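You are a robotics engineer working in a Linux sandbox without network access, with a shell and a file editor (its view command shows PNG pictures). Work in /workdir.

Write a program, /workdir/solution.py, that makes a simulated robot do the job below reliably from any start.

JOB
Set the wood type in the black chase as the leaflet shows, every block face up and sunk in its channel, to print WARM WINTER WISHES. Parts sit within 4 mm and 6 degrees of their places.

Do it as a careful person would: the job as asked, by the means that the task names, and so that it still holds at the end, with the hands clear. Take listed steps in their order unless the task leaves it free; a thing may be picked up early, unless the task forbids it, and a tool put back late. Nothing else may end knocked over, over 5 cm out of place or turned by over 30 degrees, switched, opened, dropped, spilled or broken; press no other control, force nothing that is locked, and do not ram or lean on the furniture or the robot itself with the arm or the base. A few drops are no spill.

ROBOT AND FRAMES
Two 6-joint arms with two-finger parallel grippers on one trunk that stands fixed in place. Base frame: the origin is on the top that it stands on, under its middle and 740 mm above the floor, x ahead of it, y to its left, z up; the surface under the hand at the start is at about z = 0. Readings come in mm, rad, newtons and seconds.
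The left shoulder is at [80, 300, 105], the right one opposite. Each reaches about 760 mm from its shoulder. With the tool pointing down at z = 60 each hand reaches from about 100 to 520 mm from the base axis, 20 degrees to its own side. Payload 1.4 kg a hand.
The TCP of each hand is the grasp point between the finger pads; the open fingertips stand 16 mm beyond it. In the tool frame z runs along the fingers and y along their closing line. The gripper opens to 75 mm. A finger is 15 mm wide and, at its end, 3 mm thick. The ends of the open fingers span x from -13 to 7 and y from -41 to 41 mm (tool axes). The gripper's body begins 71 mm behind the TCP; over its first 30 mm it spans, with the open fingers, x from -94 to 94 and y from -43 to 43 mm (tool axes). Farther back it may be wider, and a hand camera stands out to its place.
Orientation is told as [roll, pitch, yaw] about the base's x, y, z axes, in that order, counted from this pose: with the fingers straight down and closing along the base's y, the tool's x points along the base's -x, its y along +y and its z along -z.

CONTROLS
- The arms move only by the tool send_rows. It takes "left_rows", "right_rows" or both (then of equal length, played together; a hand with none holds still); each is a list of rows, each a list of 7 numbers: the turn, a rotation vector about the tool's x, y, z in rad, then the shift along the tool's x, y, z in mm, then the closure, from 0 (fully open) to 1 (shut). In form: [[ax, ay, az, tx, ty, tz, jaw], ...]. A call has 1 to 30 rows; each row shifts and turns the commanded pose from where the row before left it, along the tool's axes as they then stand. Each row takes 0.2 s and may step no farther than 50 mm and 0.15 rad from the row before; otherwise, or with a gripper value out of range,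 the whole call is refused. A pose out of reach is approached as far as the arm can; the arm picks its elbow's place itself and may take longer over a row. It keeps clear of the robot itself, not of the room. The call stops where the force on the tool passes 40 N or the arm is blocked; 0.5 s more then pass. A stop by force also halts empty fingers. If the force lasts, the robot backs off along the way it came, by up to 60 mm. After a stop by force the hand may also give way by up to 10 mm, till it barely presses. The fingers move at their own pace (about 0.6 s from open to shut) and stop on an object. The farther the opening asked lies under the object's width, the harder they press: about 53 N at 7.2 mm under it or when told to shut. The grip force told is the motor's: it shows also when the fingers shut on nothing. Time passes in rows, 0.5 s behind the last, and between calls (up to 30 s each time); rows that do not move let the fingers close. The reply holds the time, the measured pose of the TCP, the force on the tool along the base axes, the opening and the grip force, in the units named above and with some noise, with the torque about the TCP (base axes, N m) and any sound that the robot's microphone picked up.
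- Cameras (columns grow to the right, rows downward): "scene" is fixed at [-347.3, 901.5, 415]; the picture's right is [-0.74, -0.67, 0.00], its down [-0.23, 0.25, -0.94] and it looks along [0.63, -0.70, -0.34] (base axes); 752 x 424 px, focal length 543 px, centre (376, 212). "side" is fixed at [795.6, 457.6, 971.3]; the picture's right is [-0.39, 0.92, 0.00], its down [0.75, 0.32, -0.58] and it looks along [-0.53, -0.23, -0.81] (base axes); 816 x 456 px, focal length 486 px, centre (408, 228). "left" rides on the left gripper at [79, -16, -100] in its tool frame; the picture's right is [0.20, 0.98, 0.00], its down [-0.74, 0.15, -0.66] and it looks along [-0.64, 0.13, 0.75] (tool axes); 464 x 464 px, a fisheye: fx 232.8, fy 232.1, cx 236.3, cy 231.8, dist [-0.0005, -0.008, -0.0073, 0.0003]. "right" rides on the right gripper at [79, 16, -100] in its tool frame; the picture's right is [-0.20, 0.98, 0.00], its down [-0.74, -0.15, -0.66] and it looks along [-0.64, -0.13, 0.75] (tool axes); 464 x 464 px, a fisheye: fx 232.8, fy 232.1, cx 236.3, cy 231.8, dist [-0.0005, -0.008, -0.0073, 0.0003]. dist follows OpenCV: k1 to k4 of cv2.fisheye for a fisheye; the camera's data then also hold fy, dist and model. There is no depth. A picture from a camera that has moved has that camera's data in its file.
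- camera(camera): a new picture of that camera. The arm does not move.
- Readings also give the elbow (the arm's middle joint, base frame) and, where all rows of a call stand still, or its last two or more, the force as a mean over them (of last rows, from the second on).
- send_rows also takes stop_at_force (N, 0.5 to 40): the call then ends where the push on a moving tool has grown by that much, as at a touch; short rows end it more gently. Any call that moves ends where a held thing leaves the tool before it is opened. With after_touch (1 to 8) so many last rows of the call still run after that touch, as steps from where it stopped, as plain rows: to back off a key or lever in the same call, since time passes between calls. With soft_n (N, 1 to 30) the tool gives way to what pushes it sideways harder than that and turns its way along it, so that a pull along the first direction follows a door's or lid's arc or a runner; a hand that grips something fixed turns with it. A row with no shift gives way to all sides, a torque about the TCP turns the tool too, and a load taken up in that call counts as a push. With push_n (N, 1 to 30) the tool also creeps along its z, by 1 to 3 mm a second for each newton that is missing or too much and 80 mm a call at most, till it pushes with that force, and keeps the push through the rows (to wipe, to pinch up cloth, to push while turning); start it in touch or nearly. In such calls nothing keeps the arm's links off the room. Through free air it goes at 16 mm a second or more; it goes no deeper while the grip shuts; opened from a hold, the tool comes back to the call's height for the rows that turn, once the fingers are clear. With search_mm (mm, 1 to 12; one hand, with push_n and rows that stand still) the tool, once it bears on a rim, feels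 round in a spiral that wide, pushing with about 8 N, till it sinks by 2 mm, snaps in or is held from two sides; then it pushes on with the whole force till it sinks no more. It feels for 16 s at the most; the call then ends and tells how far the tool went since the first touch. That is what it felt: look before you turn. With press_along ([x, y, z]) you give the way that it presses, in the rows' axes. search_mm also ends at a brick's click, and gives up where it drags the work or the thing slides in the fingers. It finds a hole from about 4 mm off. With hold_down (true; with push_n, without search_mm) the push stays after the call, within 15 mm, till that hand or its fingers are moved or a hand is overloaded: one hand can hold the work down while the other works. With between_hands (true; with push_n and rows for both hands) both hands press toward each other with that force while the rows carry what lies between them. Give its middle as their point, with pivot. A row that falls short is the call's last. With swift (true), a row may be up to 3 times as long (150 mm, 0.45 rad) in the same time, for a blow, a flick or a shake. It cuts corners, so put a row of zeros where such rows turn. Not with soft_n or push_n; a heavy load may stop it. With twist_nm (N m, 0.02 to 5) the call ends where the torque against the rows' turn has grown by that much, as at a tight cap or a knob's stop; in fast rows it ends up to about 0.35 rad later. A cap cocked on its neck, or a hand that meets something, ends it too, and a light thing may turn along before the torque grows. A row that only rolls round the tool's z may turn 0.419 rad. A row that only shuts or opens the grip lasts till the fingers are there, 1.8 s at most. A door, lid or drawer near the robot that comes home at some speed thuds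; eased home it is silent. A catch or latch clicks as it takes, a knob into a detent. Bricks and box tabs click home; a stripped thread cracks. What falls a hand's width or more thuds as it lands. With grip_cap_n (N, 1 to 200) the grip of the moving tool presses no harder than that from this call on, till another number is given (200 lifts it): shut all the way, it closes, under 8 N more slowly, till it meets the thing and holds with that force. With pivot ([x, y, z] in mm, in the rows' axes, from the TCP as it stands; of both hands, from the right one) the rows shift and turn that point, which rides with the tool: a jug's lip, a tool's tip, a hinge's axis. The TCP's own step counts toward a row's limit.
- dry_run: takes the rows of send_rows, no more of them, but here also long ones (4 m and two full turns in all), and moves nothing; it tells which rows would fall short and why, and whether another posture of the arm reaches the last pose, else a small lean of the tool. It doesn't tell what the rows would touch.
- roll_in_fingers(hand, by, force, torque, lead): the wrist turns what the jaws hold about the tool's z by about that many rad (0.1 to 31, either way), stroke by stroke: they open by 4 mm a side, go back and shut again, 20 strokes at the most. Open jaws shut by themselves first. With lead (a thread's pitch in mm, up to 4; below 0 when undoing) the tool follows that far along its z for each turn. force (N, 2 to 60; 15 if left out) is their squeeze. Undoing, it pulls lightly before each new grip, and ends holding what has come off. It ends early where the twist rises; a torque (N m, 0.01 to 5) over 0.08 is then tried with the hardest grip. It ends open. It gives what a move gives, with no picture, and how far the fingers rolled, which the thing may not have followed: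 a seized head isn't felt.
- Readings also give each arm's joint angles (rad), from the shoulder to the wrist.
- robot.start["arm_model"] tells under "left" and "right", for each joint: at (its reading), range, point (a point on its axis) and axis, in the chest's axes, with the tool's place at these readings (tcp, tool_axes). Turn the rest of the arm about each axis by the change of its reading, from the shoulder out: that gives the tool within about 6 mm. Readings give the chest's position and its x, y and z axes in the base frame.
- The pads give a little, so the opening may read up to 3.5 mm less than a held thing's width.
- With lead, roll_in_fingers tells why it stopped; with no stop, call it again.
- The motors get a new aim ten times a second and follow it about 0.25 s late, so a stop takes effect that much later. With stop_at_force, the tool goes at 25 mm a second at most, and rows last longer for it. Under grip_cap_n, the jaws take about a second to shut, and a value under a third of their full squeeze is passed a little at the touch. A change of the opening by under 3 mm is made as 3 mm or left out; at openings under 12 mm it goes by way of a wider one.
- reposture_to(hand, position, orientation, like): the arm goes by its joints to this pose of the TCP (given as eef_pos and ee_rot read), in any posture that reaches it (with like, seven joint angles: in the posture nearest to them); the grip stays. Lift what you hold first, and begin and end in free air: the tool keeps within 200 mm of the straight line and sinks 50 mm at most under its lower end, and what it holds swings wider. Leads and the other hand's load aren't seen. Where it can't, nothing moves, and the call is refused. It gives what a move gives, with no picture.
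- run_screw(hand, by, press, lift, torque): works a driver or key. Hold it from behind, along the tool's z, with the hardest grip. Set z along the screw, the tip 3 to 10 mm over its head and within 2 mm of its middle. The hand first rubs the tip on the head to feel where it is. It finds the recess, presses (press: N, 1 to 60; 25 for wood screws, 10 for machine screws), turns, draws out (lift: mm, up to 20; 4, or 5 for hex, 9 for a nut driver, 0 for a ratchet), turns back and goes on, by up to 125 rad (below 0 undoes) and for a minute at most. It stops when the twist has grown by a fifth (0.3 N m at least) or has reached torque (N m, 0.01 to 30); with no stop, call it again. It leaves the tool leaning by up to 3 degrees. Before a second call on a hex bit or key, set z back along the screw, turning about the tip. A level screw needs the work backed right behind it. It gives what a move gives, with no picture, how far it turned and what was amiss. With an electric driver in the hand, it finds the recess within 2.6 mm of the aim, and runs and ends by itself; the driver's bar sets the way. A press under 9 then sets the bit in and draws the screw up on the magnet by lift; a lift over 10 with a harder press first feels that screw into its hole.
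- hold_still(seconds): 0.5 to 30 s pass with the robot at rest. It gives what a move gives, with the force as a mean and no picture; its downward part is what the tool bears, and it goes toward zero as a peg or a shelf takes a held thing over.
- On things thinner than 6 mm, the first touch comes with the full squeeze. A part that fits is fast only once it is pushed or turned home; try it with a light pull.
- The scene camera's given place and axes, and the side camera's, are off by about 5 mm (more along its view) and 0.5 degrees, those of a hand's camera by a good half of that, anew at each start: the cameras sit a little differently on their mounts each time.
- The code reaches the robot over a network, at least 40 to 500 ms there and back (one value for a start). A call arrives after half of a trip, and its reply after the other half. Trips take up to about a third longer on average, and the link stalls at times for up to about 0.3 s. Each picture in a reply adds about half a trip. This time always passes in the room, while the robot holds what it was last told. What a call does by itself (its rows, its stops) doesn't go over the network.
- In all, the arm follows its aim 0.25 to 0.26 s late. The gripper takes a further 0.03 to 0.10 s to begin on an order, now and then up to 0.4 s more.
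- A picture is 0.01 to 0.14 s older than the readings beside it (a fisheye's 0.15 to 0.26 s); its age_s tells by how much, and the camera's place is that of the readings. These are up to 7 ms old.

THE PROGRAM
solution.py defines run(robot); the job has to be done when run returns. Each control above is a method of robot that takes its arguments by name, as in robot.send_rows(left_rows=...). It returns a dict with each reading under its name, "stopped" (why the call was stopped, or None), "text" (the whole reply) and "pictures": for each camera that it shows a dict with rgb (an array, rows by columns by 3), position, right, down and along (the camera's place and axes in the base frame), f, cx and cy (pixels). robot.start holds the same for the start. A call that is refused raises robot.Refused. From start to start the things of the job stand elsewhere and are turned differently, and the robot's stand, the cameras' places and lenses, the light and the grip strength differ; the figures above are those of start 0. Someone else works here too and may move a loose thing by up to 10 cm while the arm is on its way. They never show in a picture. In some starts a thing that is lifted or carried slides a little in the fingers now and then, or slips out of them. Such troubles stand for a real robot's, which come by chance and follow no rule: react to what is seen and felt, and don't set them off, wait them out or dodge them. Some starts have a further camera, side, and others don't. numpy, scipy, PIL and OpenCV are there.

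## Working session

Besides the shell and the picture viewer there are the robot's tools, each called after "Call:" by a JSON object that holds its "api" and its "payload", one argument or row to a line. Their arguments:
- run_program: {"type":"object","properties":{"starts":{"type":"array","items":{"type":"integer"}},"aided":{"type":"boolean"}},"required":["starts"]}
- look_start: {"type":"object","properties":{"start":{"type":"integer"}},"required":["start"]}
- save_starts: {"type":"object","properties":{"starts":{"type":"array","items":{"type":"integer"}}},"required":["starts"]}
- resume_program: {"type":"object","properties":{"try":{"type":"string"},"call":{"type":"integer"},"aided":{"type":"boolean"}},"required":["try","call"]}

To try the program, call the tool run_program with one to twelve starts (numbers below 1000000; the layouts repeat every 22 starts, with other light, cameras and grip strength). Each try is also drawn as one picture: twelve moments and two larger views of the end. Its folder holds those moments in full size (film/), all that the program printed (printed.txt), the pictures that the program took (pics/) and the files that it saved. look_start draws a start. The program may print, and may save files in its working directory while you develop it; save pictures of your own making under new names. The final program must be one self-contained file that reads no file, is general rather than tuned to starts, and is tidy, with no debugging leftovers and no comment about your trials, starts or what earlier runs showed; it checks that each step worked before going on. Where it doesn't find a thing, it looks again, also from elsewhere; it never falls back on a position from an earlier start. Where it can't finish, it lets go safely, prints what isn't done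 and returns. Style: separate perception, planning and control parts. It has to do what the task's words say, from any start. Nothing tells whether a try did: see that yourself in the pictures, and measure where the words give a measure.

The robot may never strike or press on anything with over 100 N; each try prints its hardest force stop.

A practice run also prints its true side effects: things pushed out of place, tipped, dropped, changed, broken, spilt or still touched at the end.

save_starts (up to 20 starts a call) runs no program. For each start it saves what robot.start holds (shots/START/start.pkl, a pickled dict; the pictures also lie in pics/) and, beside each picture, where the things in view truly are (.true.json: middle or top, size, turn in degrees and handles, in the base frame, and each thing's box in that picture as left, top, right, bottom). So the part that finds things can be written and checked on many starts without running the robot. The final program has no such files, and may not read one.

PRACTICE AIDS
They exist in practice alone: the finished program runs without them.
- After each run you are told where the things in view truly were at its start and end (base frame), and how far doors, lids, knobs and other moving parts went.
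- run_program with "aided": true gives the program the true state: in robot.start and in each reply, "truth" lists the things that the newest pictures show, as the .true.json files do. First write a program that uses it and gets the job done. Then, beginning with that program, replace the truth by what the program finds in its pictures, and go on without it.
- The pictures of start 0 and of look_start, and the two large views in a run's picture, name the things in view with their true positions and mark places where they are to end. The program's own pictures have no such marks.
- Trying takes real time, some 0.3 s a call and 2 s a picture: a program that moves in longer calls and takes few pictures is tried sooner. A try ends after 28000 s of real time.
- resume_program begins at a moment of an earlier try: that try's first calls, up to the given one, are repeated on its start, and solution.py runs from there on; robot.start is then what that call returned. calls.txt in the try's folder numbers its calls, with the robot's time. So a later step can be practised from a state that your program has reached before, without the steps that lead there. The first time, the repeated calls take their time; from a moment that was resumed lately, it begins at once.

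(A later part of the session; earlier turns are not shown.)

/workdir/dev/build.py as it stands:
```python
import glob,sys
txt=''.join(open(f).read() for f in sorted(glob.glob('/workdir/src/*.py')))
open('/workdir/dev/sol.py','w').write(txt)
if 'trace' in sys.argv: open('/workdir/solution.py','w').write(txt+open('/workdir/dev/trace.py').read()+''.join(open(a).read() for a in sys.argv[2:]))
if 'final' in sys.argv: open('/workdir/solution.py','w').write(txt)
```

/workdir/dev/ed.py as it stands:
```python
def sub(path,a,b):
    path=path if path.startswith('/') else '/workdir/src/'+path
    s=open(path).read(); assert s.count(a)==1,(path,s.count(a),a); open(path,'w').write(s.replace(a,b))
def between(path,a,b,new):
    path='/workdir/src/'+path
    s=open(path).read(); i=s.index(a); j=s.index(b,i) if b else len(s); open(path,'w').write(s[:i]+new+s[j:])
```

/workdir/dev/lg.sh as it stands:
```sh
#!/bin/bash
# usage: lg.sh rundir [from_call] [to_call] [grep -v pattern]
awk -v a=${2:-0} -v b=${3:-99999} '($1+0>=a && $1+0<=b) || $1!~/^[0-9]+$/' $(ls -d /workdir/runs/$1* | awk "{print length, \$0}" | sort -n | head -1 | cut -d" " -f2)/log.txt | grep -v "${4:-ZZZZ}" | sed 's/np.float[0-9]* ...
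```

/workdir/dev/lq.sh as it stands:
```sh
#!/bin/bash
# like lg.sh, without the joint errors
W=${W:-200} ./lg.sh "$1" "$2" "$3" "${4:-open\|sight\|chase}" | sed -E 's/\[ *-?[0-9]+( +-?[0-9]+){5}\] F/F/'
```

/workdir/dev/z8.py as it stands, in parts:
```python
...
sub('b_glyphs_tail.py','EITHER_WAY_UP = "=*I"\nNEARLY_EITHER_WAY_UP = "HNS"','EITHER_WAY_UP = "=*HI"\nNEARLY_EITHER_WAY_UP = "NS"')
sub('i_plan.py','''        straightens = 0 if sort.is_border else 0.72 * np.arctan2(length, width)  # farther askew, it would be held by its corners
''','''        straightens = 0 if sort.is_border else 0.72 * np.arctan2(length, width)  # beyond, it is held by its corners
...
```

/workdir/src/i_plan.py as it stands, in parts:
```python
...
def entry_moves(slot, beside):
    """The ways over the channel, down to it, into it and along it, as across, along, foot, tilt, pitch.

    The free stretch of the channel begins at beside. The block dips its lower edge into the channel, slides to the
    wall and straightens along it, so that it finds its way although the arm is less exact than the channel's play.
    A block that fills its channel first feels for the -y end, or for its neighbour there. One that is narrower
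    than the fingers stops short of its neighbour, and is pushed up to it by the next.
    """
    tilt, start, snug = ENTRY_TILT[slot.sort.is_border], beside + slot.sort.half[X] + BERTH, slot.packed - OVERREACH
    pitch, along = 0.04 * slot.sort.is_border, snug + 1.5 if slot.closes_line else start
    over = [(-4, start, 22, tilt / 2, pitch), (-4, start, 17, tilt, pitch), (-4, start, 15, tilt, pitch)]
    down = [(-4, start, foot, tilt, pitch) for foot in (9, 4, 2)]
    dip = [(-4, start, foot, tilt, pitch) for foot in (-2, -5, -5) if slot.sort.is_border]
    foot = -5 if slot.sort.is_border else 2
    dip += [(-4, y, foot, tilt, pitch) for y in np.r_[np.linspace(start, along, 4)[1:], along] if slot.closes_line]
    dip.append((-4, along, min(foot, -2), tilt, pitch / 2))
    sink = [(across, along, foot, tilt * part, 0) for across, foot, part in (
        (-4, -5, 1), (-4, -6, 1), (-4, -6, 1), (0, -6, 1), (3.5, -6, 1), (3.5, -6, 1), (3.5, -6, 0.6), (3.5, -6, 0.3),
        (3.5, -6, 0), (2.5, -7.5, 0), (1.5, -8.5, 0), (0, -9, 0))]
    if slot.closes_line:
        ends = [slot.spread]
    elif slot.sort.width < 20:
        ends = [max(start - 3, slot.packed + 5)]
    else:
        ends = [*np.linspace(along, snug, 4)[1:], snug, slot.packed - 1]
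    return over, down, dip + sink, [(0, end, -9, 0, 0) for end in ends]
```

```bash
cd /workdir/dev; cat > z15.py <<'E'
from ed import *
sub('i_plan.py','''    sink = [(across, along, foot, tilt * part, 0) for across, foot, part in (
        (-4, -5, 1), (-4, -6, 1), (-4, -6, 1), (0, -6, 1), (3.5, -6, 1), (3.5, -6, 1), (3.5, -6, 0.6), (3.5, -6, 0.3),
        (3.5, -6, 0), (2.5, -7.5, 0), (1.5, -8.5, 0), (0, -9, 0))]
''','''    dip += [(-4, along, foot, tilt, 0) for foot in (-5, -6)]
    sink = [(across, eased if slot.closes_line else along, foot, tilt * part, 0) for across, foot, part in (
        (-4, -6, 1), (0, -6, 1), (3.5, -6, 1), (6.5, -6, 1), (6.5, -6, 1), (6.5, -6, 0.6), (4.5, -6, 0.3), (3.5, -6, 0),
        (2.5, -7.5, 0), (1.5, -8.5, 0), (0, -9, 0))]
''')
sub('i_plan.py','''    pitch, along = 0.04 * slot.sort.is_border, snug + 1.5 if slot.closes_line else start
''','''    pitch, along = 0.04 * slot.sort.is_border, snug + 1.5 if slot.closes_line else start
    eased = slot.packed + slot.slack / 3
''')
sub('i_plan.py','''    A block that fills its channel first feels for the -y end, or for its neighbour there. One that is narrower
    than the fingers stops short of its neighbour, and is pushed up to it by the next.
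''','''    A block that fills its channel first feels for the -y end, or for its neighbour there, and then eases off. One
    that is narrower than the fingers stops short of its neighbour, and is pushed up to it by the next.
''')
E
python3 z15.py; python3 build.py; ./lq.sh 036_start105 212 245 | cut -c1-200; echo; ./lq.sh 040_start118 1405 1450 | cut -c1-200
```

```text
 212 308.8 mv l 4 [148. 126. 29.] err [-0.3 0.3 1.1] F [-0.4, 0.5, 1.9] w 52.1 
 215 312.4 mv l 6 [149. 126. 66.] err [ 1. 0.8 -0.1] F [0.1, -0.6, -1.6] w 33.1 
 217 316.7 mv l 16 [393. 35. 68.] err [0.9 0.6 1.9] F [-5.2, 4.8, -2.5] w 33.1 
 218 316.7 held R True (-0.3 0.5 -0.5 | -0.0 -0.5 0.3) nominal (0.1 0.5 -0.4 | -0.0 -0.5 0.3)
 220 318.4 mv l 3 [392. 45. 60.] err [0.2 0.7 0.1] F [4.9, -3.4, 0.6] w 33.1 
 221 319.8 mv l 3 [391. 45. 47.] err [-0.5 0.8 0.1] F [0.5, 0.4, 1.4] w 33.1 T
 222 323.2 mv l 13 [392. 44. 34.] err [ 0. -0. 0.4] F [-5.9, 3.2, -1.7] w 33.1 T
 223 324.9 mv l 5 [391. 35. 33.] err [-0. 1.6 -0.6] F [4.0, -3.6, 0.3] w 33.1 T
 225 327.7 mv l 5 [391. 34. 55.] err [-0.5 -0.4 -0.7] F [5.3, -4.3, -1.6] w 46.0 T
 227 328.9 SET R of *WARM* (-2.0 0.0 0.0 | 0.0 0.0 0.0)
 227 328.9 PLAN M of *WARM* ('left', 'set', (6.5), '(185.5 258.8 11.5 | 0.0 0.0 -105.6)', '->', '(391.9 73.6 15.2 | 0.0 0.0 -90.7)', 'grip', '(1.0 0.0 15.0 | 180.0 0.0 180.0)')
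 228 328.9 DRY left hand would fall short: row 12 (row 12: the arm would meet the robot's body; short by 4.0 mm and 0.0 rad; no clear posture reaches the last pose from here; it does with the tool tur
 229 328.9 DRY left hand would fall short: row 12 (row 12: the arm would meet the robot's body; short by 4.0 mm and 0.0 rad; no clear posture reaches the last pose from here; it does with the tool tur
 230 328.9 DRY left hand would fall short: row 12 (row 12: the arm would meet the robot's body; short by 4.0 mm and 0.0 rad; no clear posture reaches the last pose from here; it does with the tool tur
 231 328.9 DRY left hand would fall short: row 12 (row 12: the arm would meet the robot's body; short by 4.0 mm and 0.0 rad; no clear posture reaches the last pose from here; it does with the tool tur
 231 328.9 SETBACK <run_path>.Blocked: no free way leads there
 232 331.7 mv l 6 [392. 33. 96.] err [ 1. -1.8 -0.5] F [-1.4, 2.4, -0.6] w 74.9 T
 233 332.5 anchor left [ 2. -10. 9. -4. 6. -0.]
 233 332.5 PLAN M of *WARM* ('left', 'regrip', (6.7), '(185.5 258.8 11.5 | 0.0 0.0 -105.6)', '->', '(259.9 202.3 11.5 | 0.0 0.0 -15.0)', 'grip', '(0.0 4.5 14.5 | 180.0 -18.9 -90.0)')
 235 336.6 mv l 14 [191. 258. 55.] err [ 1.6 0.3 -0.3] F [3.1, -1.3, 0.2] w 74.9 
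 239 339.3 mv l 2 [194. 260. 46.] err [0.4 0.9 0.1] F [0.0, -0.5, 1.0] w 58.9 
 241 340.9 mv l 4 [187. 262. 28.] err [-0.2 1. -0.3] F [-2.2, 0.7, 1.5] w 58.9 
 244 344.4 mv l 6 [187. 259. 65.] err [ 0.3 -2.1 -1.1] F [0.6, 0.8, -2.0] w 40.7 

1405 1890.7 mv r 5 [ 338. -104. 56.] err [-0.5 -0.3 0.1] F [0.3, -0.9, -2.3] w 45.9 T
1407 1891.9 SET R of WINTER (-1.4 0.0 0.0 | 0.0 0.0 -0.0)
1407 1891.9 JUSTIFY
1409 1894.3 mv r 5 [ 339. -162. 56.] err [ 0.9 -1.3 0. ] F [2.8, 3.0, 0.9] w 74.9 
1413 1897.0 mv r 2 [ 339. -161. 50.] err [ 0. -0.9 -1.3] F [0.1, -0.3, 0.9] w 51.8 
1414 1898.4 mv r 3 [ 339. -162. 34.] err [ 0. -1.2 0.4] F [-0.4, 0.0, 1.0] w 51.8 T
1416 1901.4 mv r 5 [ 339. -159. 34.] err [-0. -2.7 0.7] F [3.7, 2.6, -0.7] w 32.7 T
1418 1904.5 mv r 5 [ 338. -160. 55.] err [ 0.3 -1.2 -0.9] F [-0.6, 0.6, -2.5] w 45.9 T
1419 1905.7 PLAN W of WISHES ('right', 'set', (7.6), '(84.0 -162.6 11.5 | 0.0 0.0 116.7)', '->', '(283.7 -241.4 15.2 | 0.0 0.0 -89.7)', 'grip', '(2.6 0.0 15.0 | 180.0 -8.6 180.0)')
1420 1905.7 DRY right hand would fall short: row 9, 10 (row 9: the arm would meet the robot's body; short by 7.0 mm and 0.017 rad; no clear posture reaches the last pose from here; it does with the to
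1421 1905.7 DRY right hand would fall short: row 9, 10 (row 9: the arm would meet the robot's body; short by 7.0 mm and 0.017 rad; no clear posture reaches the last pose from here; it does with the to
1422 1905.7 DRY right hand would fall short: row 9, 10 (row 9: the arm would meet the robot's body; short by 7.0 mm and 0.017 rad; no clear posture reaches the last pose from here; it does with the to
1423 1905.7 DRY right hand would fall short: row 9, 10 (row 9: the arm would meet the robot's body; short by 7.0 mm and 0.017 rad; no clear posture reaches the last pose from here; it does with the to
1423 1905.7 SETBACK <run_path>.Blocked: no free way leads there
1424 1908.8 mv r 6 [ 338. -160. 95.] err [-1.1 -0.3 -1.2] F [0.6, -0.1, -2.7] w 74.9 T
1425 1909.6 anchor right [ -5. 9. 13. -11. 2. -3.]
1425 1909.6 PLAN W of WISHES ('right', 'regrip', (8.8), '(84.0 -162.6 11.5 | 0.0 0.0 116.7)', '->', '(335.9 -354.5 11.5 | 0.0 0.0 -15.0)', 'grip', '(0.4 -0.9 15.0 | 180.0 0.0 112.9)')
1427 1913.5 mv r 10 [ 83. -161. 56.] err [-1.2 1. 0.1] F [2.4, 2.5, 1.2] w 74.9 
1431 1916.3 mv r 2 [ 83. -162. 47.] err [-1.1 -0.3 -1. ] F [0.7, -1.0, 1.9] w 71.9 
1433 1917.7 mv r 3 [ 83. -162. 28.] err [-0.5 -0.5 -1.2] F [-0.7, -1.1, 2.5] w 71.9 
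1434 1918.9 SETBACK <run_path>.Setback: the block is not in the fingers
1436 1922.7 mv r 9 [ 84. -163. 95.] err [-0.2 -1. -1.4] F [0.2, 0.5, -2.5] w 65.0 T
1437 1923.4 anchor right [ -0. 6. 13. -11. 5. 2.]
1438 1924.4 PLAN W of WISHES ('right', 'regrip', (9.4), '(83.3 -162.6 14.1 | 0.0 0.0 118.0)', '->', '(335.9 -354.5 11.5 | 0.0 0.0 -15.0)', 'grip', '(1.0 -2.4 15.0 | 180.0 -8.6 112.9)')
1440 1927.2 mv r 5 [ 84. -161. 55.] err [-1.1 -0.4 -0.7] F [-1.1, 0.0, 0.8] w 74.9 
1444 1930.0 mv r 2 [ 86. -160. 47.] err [-0.3 -0.3 -1. ] F [-0.8, 0.4, 0.6] w 71.0 
1446 1931.5 mv r 3 [ 83. -162. 29.] err [-0.9 -0.7 -0.2] F [0.5, 0.6, 2.5] w 71.0 
1449 1935.0 mv r 6 [ 83. -158. 64.] err [-0.7 3.7 -1.7] F [-0.9, 0.2, -2.6] w 43.2 
```

```bash
cd /workdir/dev; ./lq.sh 040_start115 1556 1600 "open\|chase" | cut -c1-180; ./lq.sh 036_start111 370 402 "chase" | cut -c1-180
```

```text
1556 2334.7 mv r 3 [274. 101. 53.] err [-0.2 1.7 -1.9] F [-2.1, -1.6, -0.1] w 32.6 
1558 2336.9 mv r 1 [272. 96. 54.] err [-2.4 -2.1 -1.8] F [-1.4, -0.5, -2.2] w 32.6 T
1560 2339.1 mv r 1 [275. 100. 54.] err [-1. 0.3 -1.6] F [0.9, 2.7, -0.2] w 32.6 T
1561 2340.8 mv r 3 [276. 100. 46.] err [1.3 1.1 4.5] F [3.0, 5.1, 2.3] w 32.6 T
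1563 2345.4 mv r 13 [275. 100. 36.] err [-1. 0.7 0.5] F [3.1, 3.7, 1.1] w 32.6 T
1564 2346.6 mv r 1 [276. 97. 36.] err [0. 0.7 0.5] F [1.4, 3.8, -0.1] w 32.6 T
1566 2349.9 mv r 5 [275. 92. 57.] err [-0.7 1.6 -0.2] F [-0.8, -0.2, -3.2] w 45.8 T
1568 2351.3 sight I None
1568 2351.3 sight I None
1568 2351.3 sight I ((0.095), (0.95), '(0.4 -0.0 -0.4 | 0.3 0.4 0.2)')
1568 2351.3 sight I ((0.095), (0.95), '(4.0 -0.7 -3.1 | -0.7 -2.0 -0.8)')
1570 2355.2 mv r 6 [274. 144. 91.] err [0.5 0.1 3. ] F [-2.0, -5.9, -2.4] w 74.9 
1571 2355.2 sight I ((0.073), (0.93), '(-0.8 -0.1 -1.1 | -0.0 0.0 -0.6)')
1571 2355.2 sight I ((0.073), (0.93), '(-1.0 -0.2 -1.2 | -0.0 1.4 -0.6)')
1571 2355.2 SETBACK <run_path>.Setback: the block does not sit in its place
1572 2357.4 mv r 3 [274. 144. 104.] err [-0.2 0.5 1.8] F [-4.7, -12.1, -5.1] w 74.9 T
1573 2358.4 anchor right [ -5. -11. 6. -9. 12. 5.]
1573 2358.4 PLAN I of WISHES ('left', 'set', (1.5), '(274.2 102.7 14.2 | 1.1 0.5 91.9)', '->', '(273.5 85.5 15.2 | 0.0 0.0 89.0)', 'grip', '(-1.0 0.0 15.0 | 180.0 0.0 0.0)')
1575 2363.8 mv r 19 [ 191. -358. 89.] err [-0. -3.1 2.6] F [1.9, 0.1, 1.5] w 74.9 
1577 2367.8 mv l 12 [277. 101. 57.] err [ 2.3 -0.4 -0. ] F [-2.7, 3.3, -1.3] w 74.9 
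1578 2367.8 sight I ((0.093), (0.96), '(-0.8 -0.9 0.6 | -0.0 -0.0 -1.0)')
1578 2367.8 sight I ((0.099), (0.95), '(-1.3 -1.2 0.1 | -1.4 0.8 -0.5)')
1581 2371.5 mv l 2 [278. 101. 54.] err [1.9 0.3 1.3] F [2.2, -2.4, 0.8] w 51.8 
1582 2373.3 mv l 4 [277. 101. 34.] err [1.6 0.3 0.2] F [1.5, 0.5, 3.3] w 51.8 T
1585 2377.1 mv l 6 [275. 102. 70.] err [ 0.2 0.2 -1.1] F [0.3, 0.3, -2.1] w 33.0 
1587 2379.4 mv l 4 [275. 86. 70.] err [ 2. 0.2 -1.1] F [-2.1, 4.0, -1.1] w 33.0 
1588 2379.4 sight I ((0.151), (0.96), '(-0.8 -0.4 -1.1 | -0.0 0.1 -1.2)')
1588 2379.4 sight I ((0.15), (0.96), '(-2.6 -0.5 -0.6 | -0.7 9.5 -0.9)')
1588 2379.4 sight I ((0.135), (0.96), '(-0.9 -0.3 -0.1 | -0.4 6.0 0.1)')
1588 2379.4 sight I ((0.153), (0.96), '(-1.0 -0.3 -0.2 | -0.2 3.9 -0.1)')
1588 2379.4 held I True (-0.4 -0.3 -0.5 | -0.0 0.1 -1.2) nominal (-1.4 -0.3 -4.9 | -0.0 0.1 -1.2)
1590 2382.4 mv l 3 [275. 96. 62.] err [ 0.7 1.3 -2.8] F [1.3, -0.7, 1.6] w 33.0 
1592 2384.6 mv l 1 [274. 94. 65.] err [ 0.5 0.2 -0.2] F [4.8, -6.8, 1.4] w 33.0 T
1593 2386.3 mv l 3 [275. 95. 52.] err [0.8 0.8 0.7] F [0.2, 0.5, 1.7] w 32.6 T
1594 2389.9 mv l 13 [276. 93. 38.] err [ 1.4 -1.5 -0.9] F [-4.4, 1.8, -1.1] w 32.6 T
1595 2391.1 mv l 1 [274. 93. 39.] err [-0.3 1.9 0.8] F [-2.6, 3.3, -1.8] w 32.6 T
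1597 2394.3 mv l 5 [275. 92. 60.] err [-0.5 -0.7 0.1] F [0.2, 1.9, -1.7] w 45.8 T
1599 2395.7 sight I ((0.11), (0.96), '(0.3 -0.4 -0.7 | 0.0 -0.0 -0.4)')
1599 2395.7 sight I ((0.107), (0.96), '(0.5 -0.4 -0.6 | -0.2 -0.8 -0.4)')
1599 2395.7 SET I of WISHES (-9.3 0.0 0.0 | 0.0 0.0 180.0)
1599 2395.7 PLAN S of WISHES ('left', 'set', (0.0), '(290.1 286.9 11.5 | 0.0 0.0 -0.7)', '->', '(274.5 106.6 15.2 | 0.0 0.0 -91.2)', 'grip', '(1.0 0.0 15.0 | 180.0 0.0 180.0)')
 370 507.6 mv l 24 [392. 496. 56.] err [-1.1 3.5 -0.2] F [-3.6, -2.9, -1.0] w 74.7 
 371 507.6 sight I ((0.118), (1.0), '(0.9 1.0 1.9 | 0.4 -2.2 0.1)')
 371 507.6 sight I ((0.116), (1.0), '(0.0 0.0 0.1 | -0.1 1.0 -0.0)')
 371 507.6 PLAN I of WINTER ('left', 'set', (0.6), '(391.8 493.3 13.4 | 0.0 0.0 -121.7)', '->', '(329.7 83.3 15.2 | 0.0 0.0 90.4)', 'grip', '(-1.0 0.0 15.0 | 180.0 0.0 0.0)')
 371 507.6 open 75.0 74.7
 373 510.6 mv l 4 [393. 496. 55.] err [ 0.3 1.7 -1.4] F [5.1, 2.9, 1.3] w 74.7 
 374 510.6 sight I ((0.123), (1.0), '(0.1 0.7 1.0 | -0.2 2.9 -0.7)')
 374 510.6 sight I ((0.125), (1.0), '(0.1 -0.0 0.0 | -0.1 -1.0 -0.0)')
 374 510.6 PLAN I of WINTER ('left', 'set', (0.6), '(392.4 493.0 14.2 | 0.0 0.0 57.5)', '->', '(329.7 83.3 15.2 | 0.0 0.0 -89.6)', 'grip', '(1.0 0.0 15.0 | 180.0 0.0 180.0)')
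 374 510.6 open 75.0 74.7
 376 513.7 mv l 4 [393. 494. 56.] err [ 0.1 0.5 -0.5] F [-0.7, -0.3, -2.0] w 74.7 
 377 513.7 sight I ((0.106), (1.0), '(-1.1 -1.5 -0.2 | -0.0 -1.8 -0.3)')
 377 513.7 sight I ((0.108), (1.0), '(0.1 0.1 0.3 | 0.2 1.1 -0.1)')
 377 513.7 PLAN I of WINTER ('left', 'set', (0.5), '(393.1 491.1 14.3 | 0.0 0.0 -123.0)', '->', '(329.7 83.3 15.2 | 0.0 0.0 90.4)', 'grip', '(-1.0 0.0 15.0 | 180.0 0.0 0.0)')
 377 513.7 open 75.0 74.7
 379 516.8 mv l 4 [394. 494. 57.] err [0.7 2.5 0.9] F [-1.5, 0.8, -1.8] w 74.7 
 380 516.8 sight I ((0.109), (1.0), '(-0.2 -0.1 -0.5 | 0.3 1.8 0.1)')
 380 516.8 sight I ((0.109), (1.0), '(-0.1 0.0 -0.0 | -0.0 0.2 0.1)')
 381 518.4 open 52.0 51.8
 383 519.8 mv l 3 [394. 493. 48.] err [-0.1 0.7 0.7] F [0.1, -0.7, 1.6] w 51.8 
 385 521.5 mv l 4 [394. 494. 29.] err [0.6 1.4 0.3] F [-0.3, 0.3, 2.1] w 51.8 
 386 522.8 open 0 0.0
 386 522.8 SETBACK <run_path>.Setback: the block is not in the fingers
 387 525.4 mv l 9 [398. 493. 96.] err [ 3.1 -0.4 0.2] F [0.1, 0.1, -0.2] w 0.0 T
 388 526.2 anchor left [ 3. -10. 4. -6. 5. 3.]
 389 527.7 open 75.0 75.1
 389 527.7 PLAN I of WINTER ('left', 'set', (1.2), '(393.1 491.3 14.0 | 0.0 0.0 -122.7)', '->', '(329.7 83.3 15.2 | 0.0 0.0 90.4)', 'grip', '(0.7 0.0 15.9 | 180.0 8.6 0.0)')
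 389 527.7 open 75.0 75.1
 391 530.6 mv l 5 [394. 491. 57.] err [0.8 0.5 0.5] F [3.2, 2.4, 0.9] w 75.1 
 392 530.6 sight I None
 392 530.6 LOSE I (393.1 491.3 14.0 | 0.0 0.0 -122.7)
 392 530.6 study TE=*IWS*ASN=EWWMHRRI missing doubt 480
 392 530.6 PLAN I of WINTER ('left', 'set', (1.3), '(343.9 406.8 11.5 | 0.0 0.0 -127.3)', '->', '(329.7 83.3 15.2 | 0.0 0.0 90.4)', 'grip', '(-2.6 0.0 15.0 | 180.0 -8.6 0.0)')
 392 530.6 open 75.0 75.1
 394 534.1 mv l 6 [346. 409. 55.] err [ 0.6 0.3 -1. ] F [3.6, 2.0, 0.7] w 75.1 
 395 534.1 sight I ((0.122), (1.0), '(2.4 -0.1 1.4 | -0.6 1.5 -0.1)')
 395 534.1 sight I ((0.129), (1.0), '(0.0 -0.0 0.2 | 0.1 0.7 0.1)')
 396 535.7 open 52.0 52.2
 398 536.9 mv l 2 [345. 410. 47.] err [-0.9 1.2 0.3] F [0.1, -0.5, 1.3] w 52.2 
 400 538.5 mv l 4 [344. 407. 28.] err [ 0.1 -0.1 -0.4] F [0.7, 0.1, 2.2] w 52.2 
 401 539.7 open 0 32.9
```

```bash
cd /workdir; ls; wc -l src/*.py; grep -n "def verify_block" -A45 src/g_search.py; grep -n "EITHER_WAY_UP" src/*.py
```

```text
dev
pics
runs
shots
solution.py
src
start0
view
    20 src/a_head.py
    23 src/b_facts.py
    36 src/b_glyphs.py
    33 src/b_glyphs_tail.py
   152 src/c_geometry.py
   226 src/d_fit.py
   114 src/e_edges.py
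   111 src/f_calib.py
   259 src/g_search.py
   176 src/g_stray.py
   290 src/h_bench.py
   486 src/i_plan.py
   191 src/j_control.py
   531 src/k_job.py
  2648 total
216:def verify_block(view, sort, guess):
217-    """Sighting of a block of this sort on the table, at or near a guessed pose, or None; and whether another lies there."""
218-    found = sight_block(view, sort, guess)
219-    if sort.is_border or (found and found.misfit < FINE_FIT):
220-        return found, False
221-    plan = Overhead(view, STENCILS.HEIGHT, 2, 1.3 * (view.pose[2, 3] - STENCILS.HEIGHT))
222-    rival, sure = identify(view, STENCILS.guesses_at(plan, np.r_[guess[:2, 3], STENCILS.HEIGHT]))
223-    if rival is None or (found and not sure and rival.misfit > 0.8 * found.misfit):
224-        return found, False
225-    if rival.sort is sort and norm((rival.pose - guess)[:2, 3]) < 25:
226-        return rival, False
227-    supplanted = rival.sort is not sort and box_distance(guess[:3, 3], rival.pose, rival.sort.half) < 0 and (sure or found)
228-    return None if supplanted else found, bool(supplanted)
229-
230-
231-def sight_block(view, sort, guess, on_table=True, leeway=LYING):
232-    """Sighting of a block of this sort near a guessed pose, the right way up if that is a close call, or None."""
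233-    found = fit_block(view, sort, guess, leeway, on_table)
234-    if found and sort.is_border:
235-        found = fit_block(view, sort, count_diamonds(view, found.pose)[0], leeway, on_table, (0.7, 0, 0))
236-    if found and on_table and sort.name in NEARLY_EITHER_WAY_UP:
237-        other = fit_block(view, sort, found.pose @ turn(Z, np.pi), leeway, on_table, (0.7, 0, 0))
238-        found = other if other and other.misfit < 0.97 * found.misfit else found
239-    return found if found and found.misfit < (POOR_FIT if on_table else SHADED_FIT) and found.share > 0.3 else None
240-
241-
242-def sight_loosely(view, sort, guess, leeway, slips):
243-    """Sighting of a block off the table, or None.
244-
245-    It is taken to lean as guessed, unless another lean, or a slip by one of these steps, fits clearly better.
246-    """
247-    steady = sight_block(view, sort, guess, False, np.multiply(leeway, (1, 1, 1, 0.04, 0.04, 1)))
248-    poses = [guess]
249-    if steady is None or steady.misfit > GOOD_FIT:
250-        trials = [fit_block(view, sort, guess @ to_pose(np.array(slip, float)), leeway, False, CAREFUL[:6]) for slip in slips]
251-        poses += [trial.pose for trial in sorted(filter(None, trials), key=lambda trial: trial.misfit)[:2]]
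252-    found = [steady] + [sight_block(view, sort, pose, False, leeway) for pose in poses]
253-    return min(filter(None, found), key=lambda trial: trial.misfit * (0.85 if trial is steady else 1), default=None)
254-
255-
256-def halfway_in_depth(sighting, expected):
257-    """A sighted pose, moved a little toward the expected one along the line of sight, which a picture tells least well."""
258-    ray = (sighting.pose - sighting.view.pose)[:3, 3] / norm(sighting.relative[:3, 3])
259-    return shift(*ray * np.clip((expected - sighting.pose)[:3, 3] @ ray / 2, -2, 2)) @ sighting.pose
src/b_glyphs_tail.py:1:EITHER_WAY_UP = "=*HI"
src/b_glyphs_tail.py:2:NEARLY_EITHER_WAY_UP = "NS"
src/g_search.py:114:                      np.radians(np.arange(0, 180 if sort.name in EITHER_WAY_UP + NEARLY_EITHER_WAY_UP else 360, 12))]
src/g_search.py:236:    if found and on_table and sort.name in NEARLY_EITHER_WAY_UP:
src/h_bench.py:47:        right_way = offset[0, X] > 0 or self.sort.name in EITHER_WAY_UP + NEARLY_EITHER_WAY_UP
src/i_plan.py:364:        turns = (False, True) if slot.sort.name in EITHER_WAY_UP else (False,)
```

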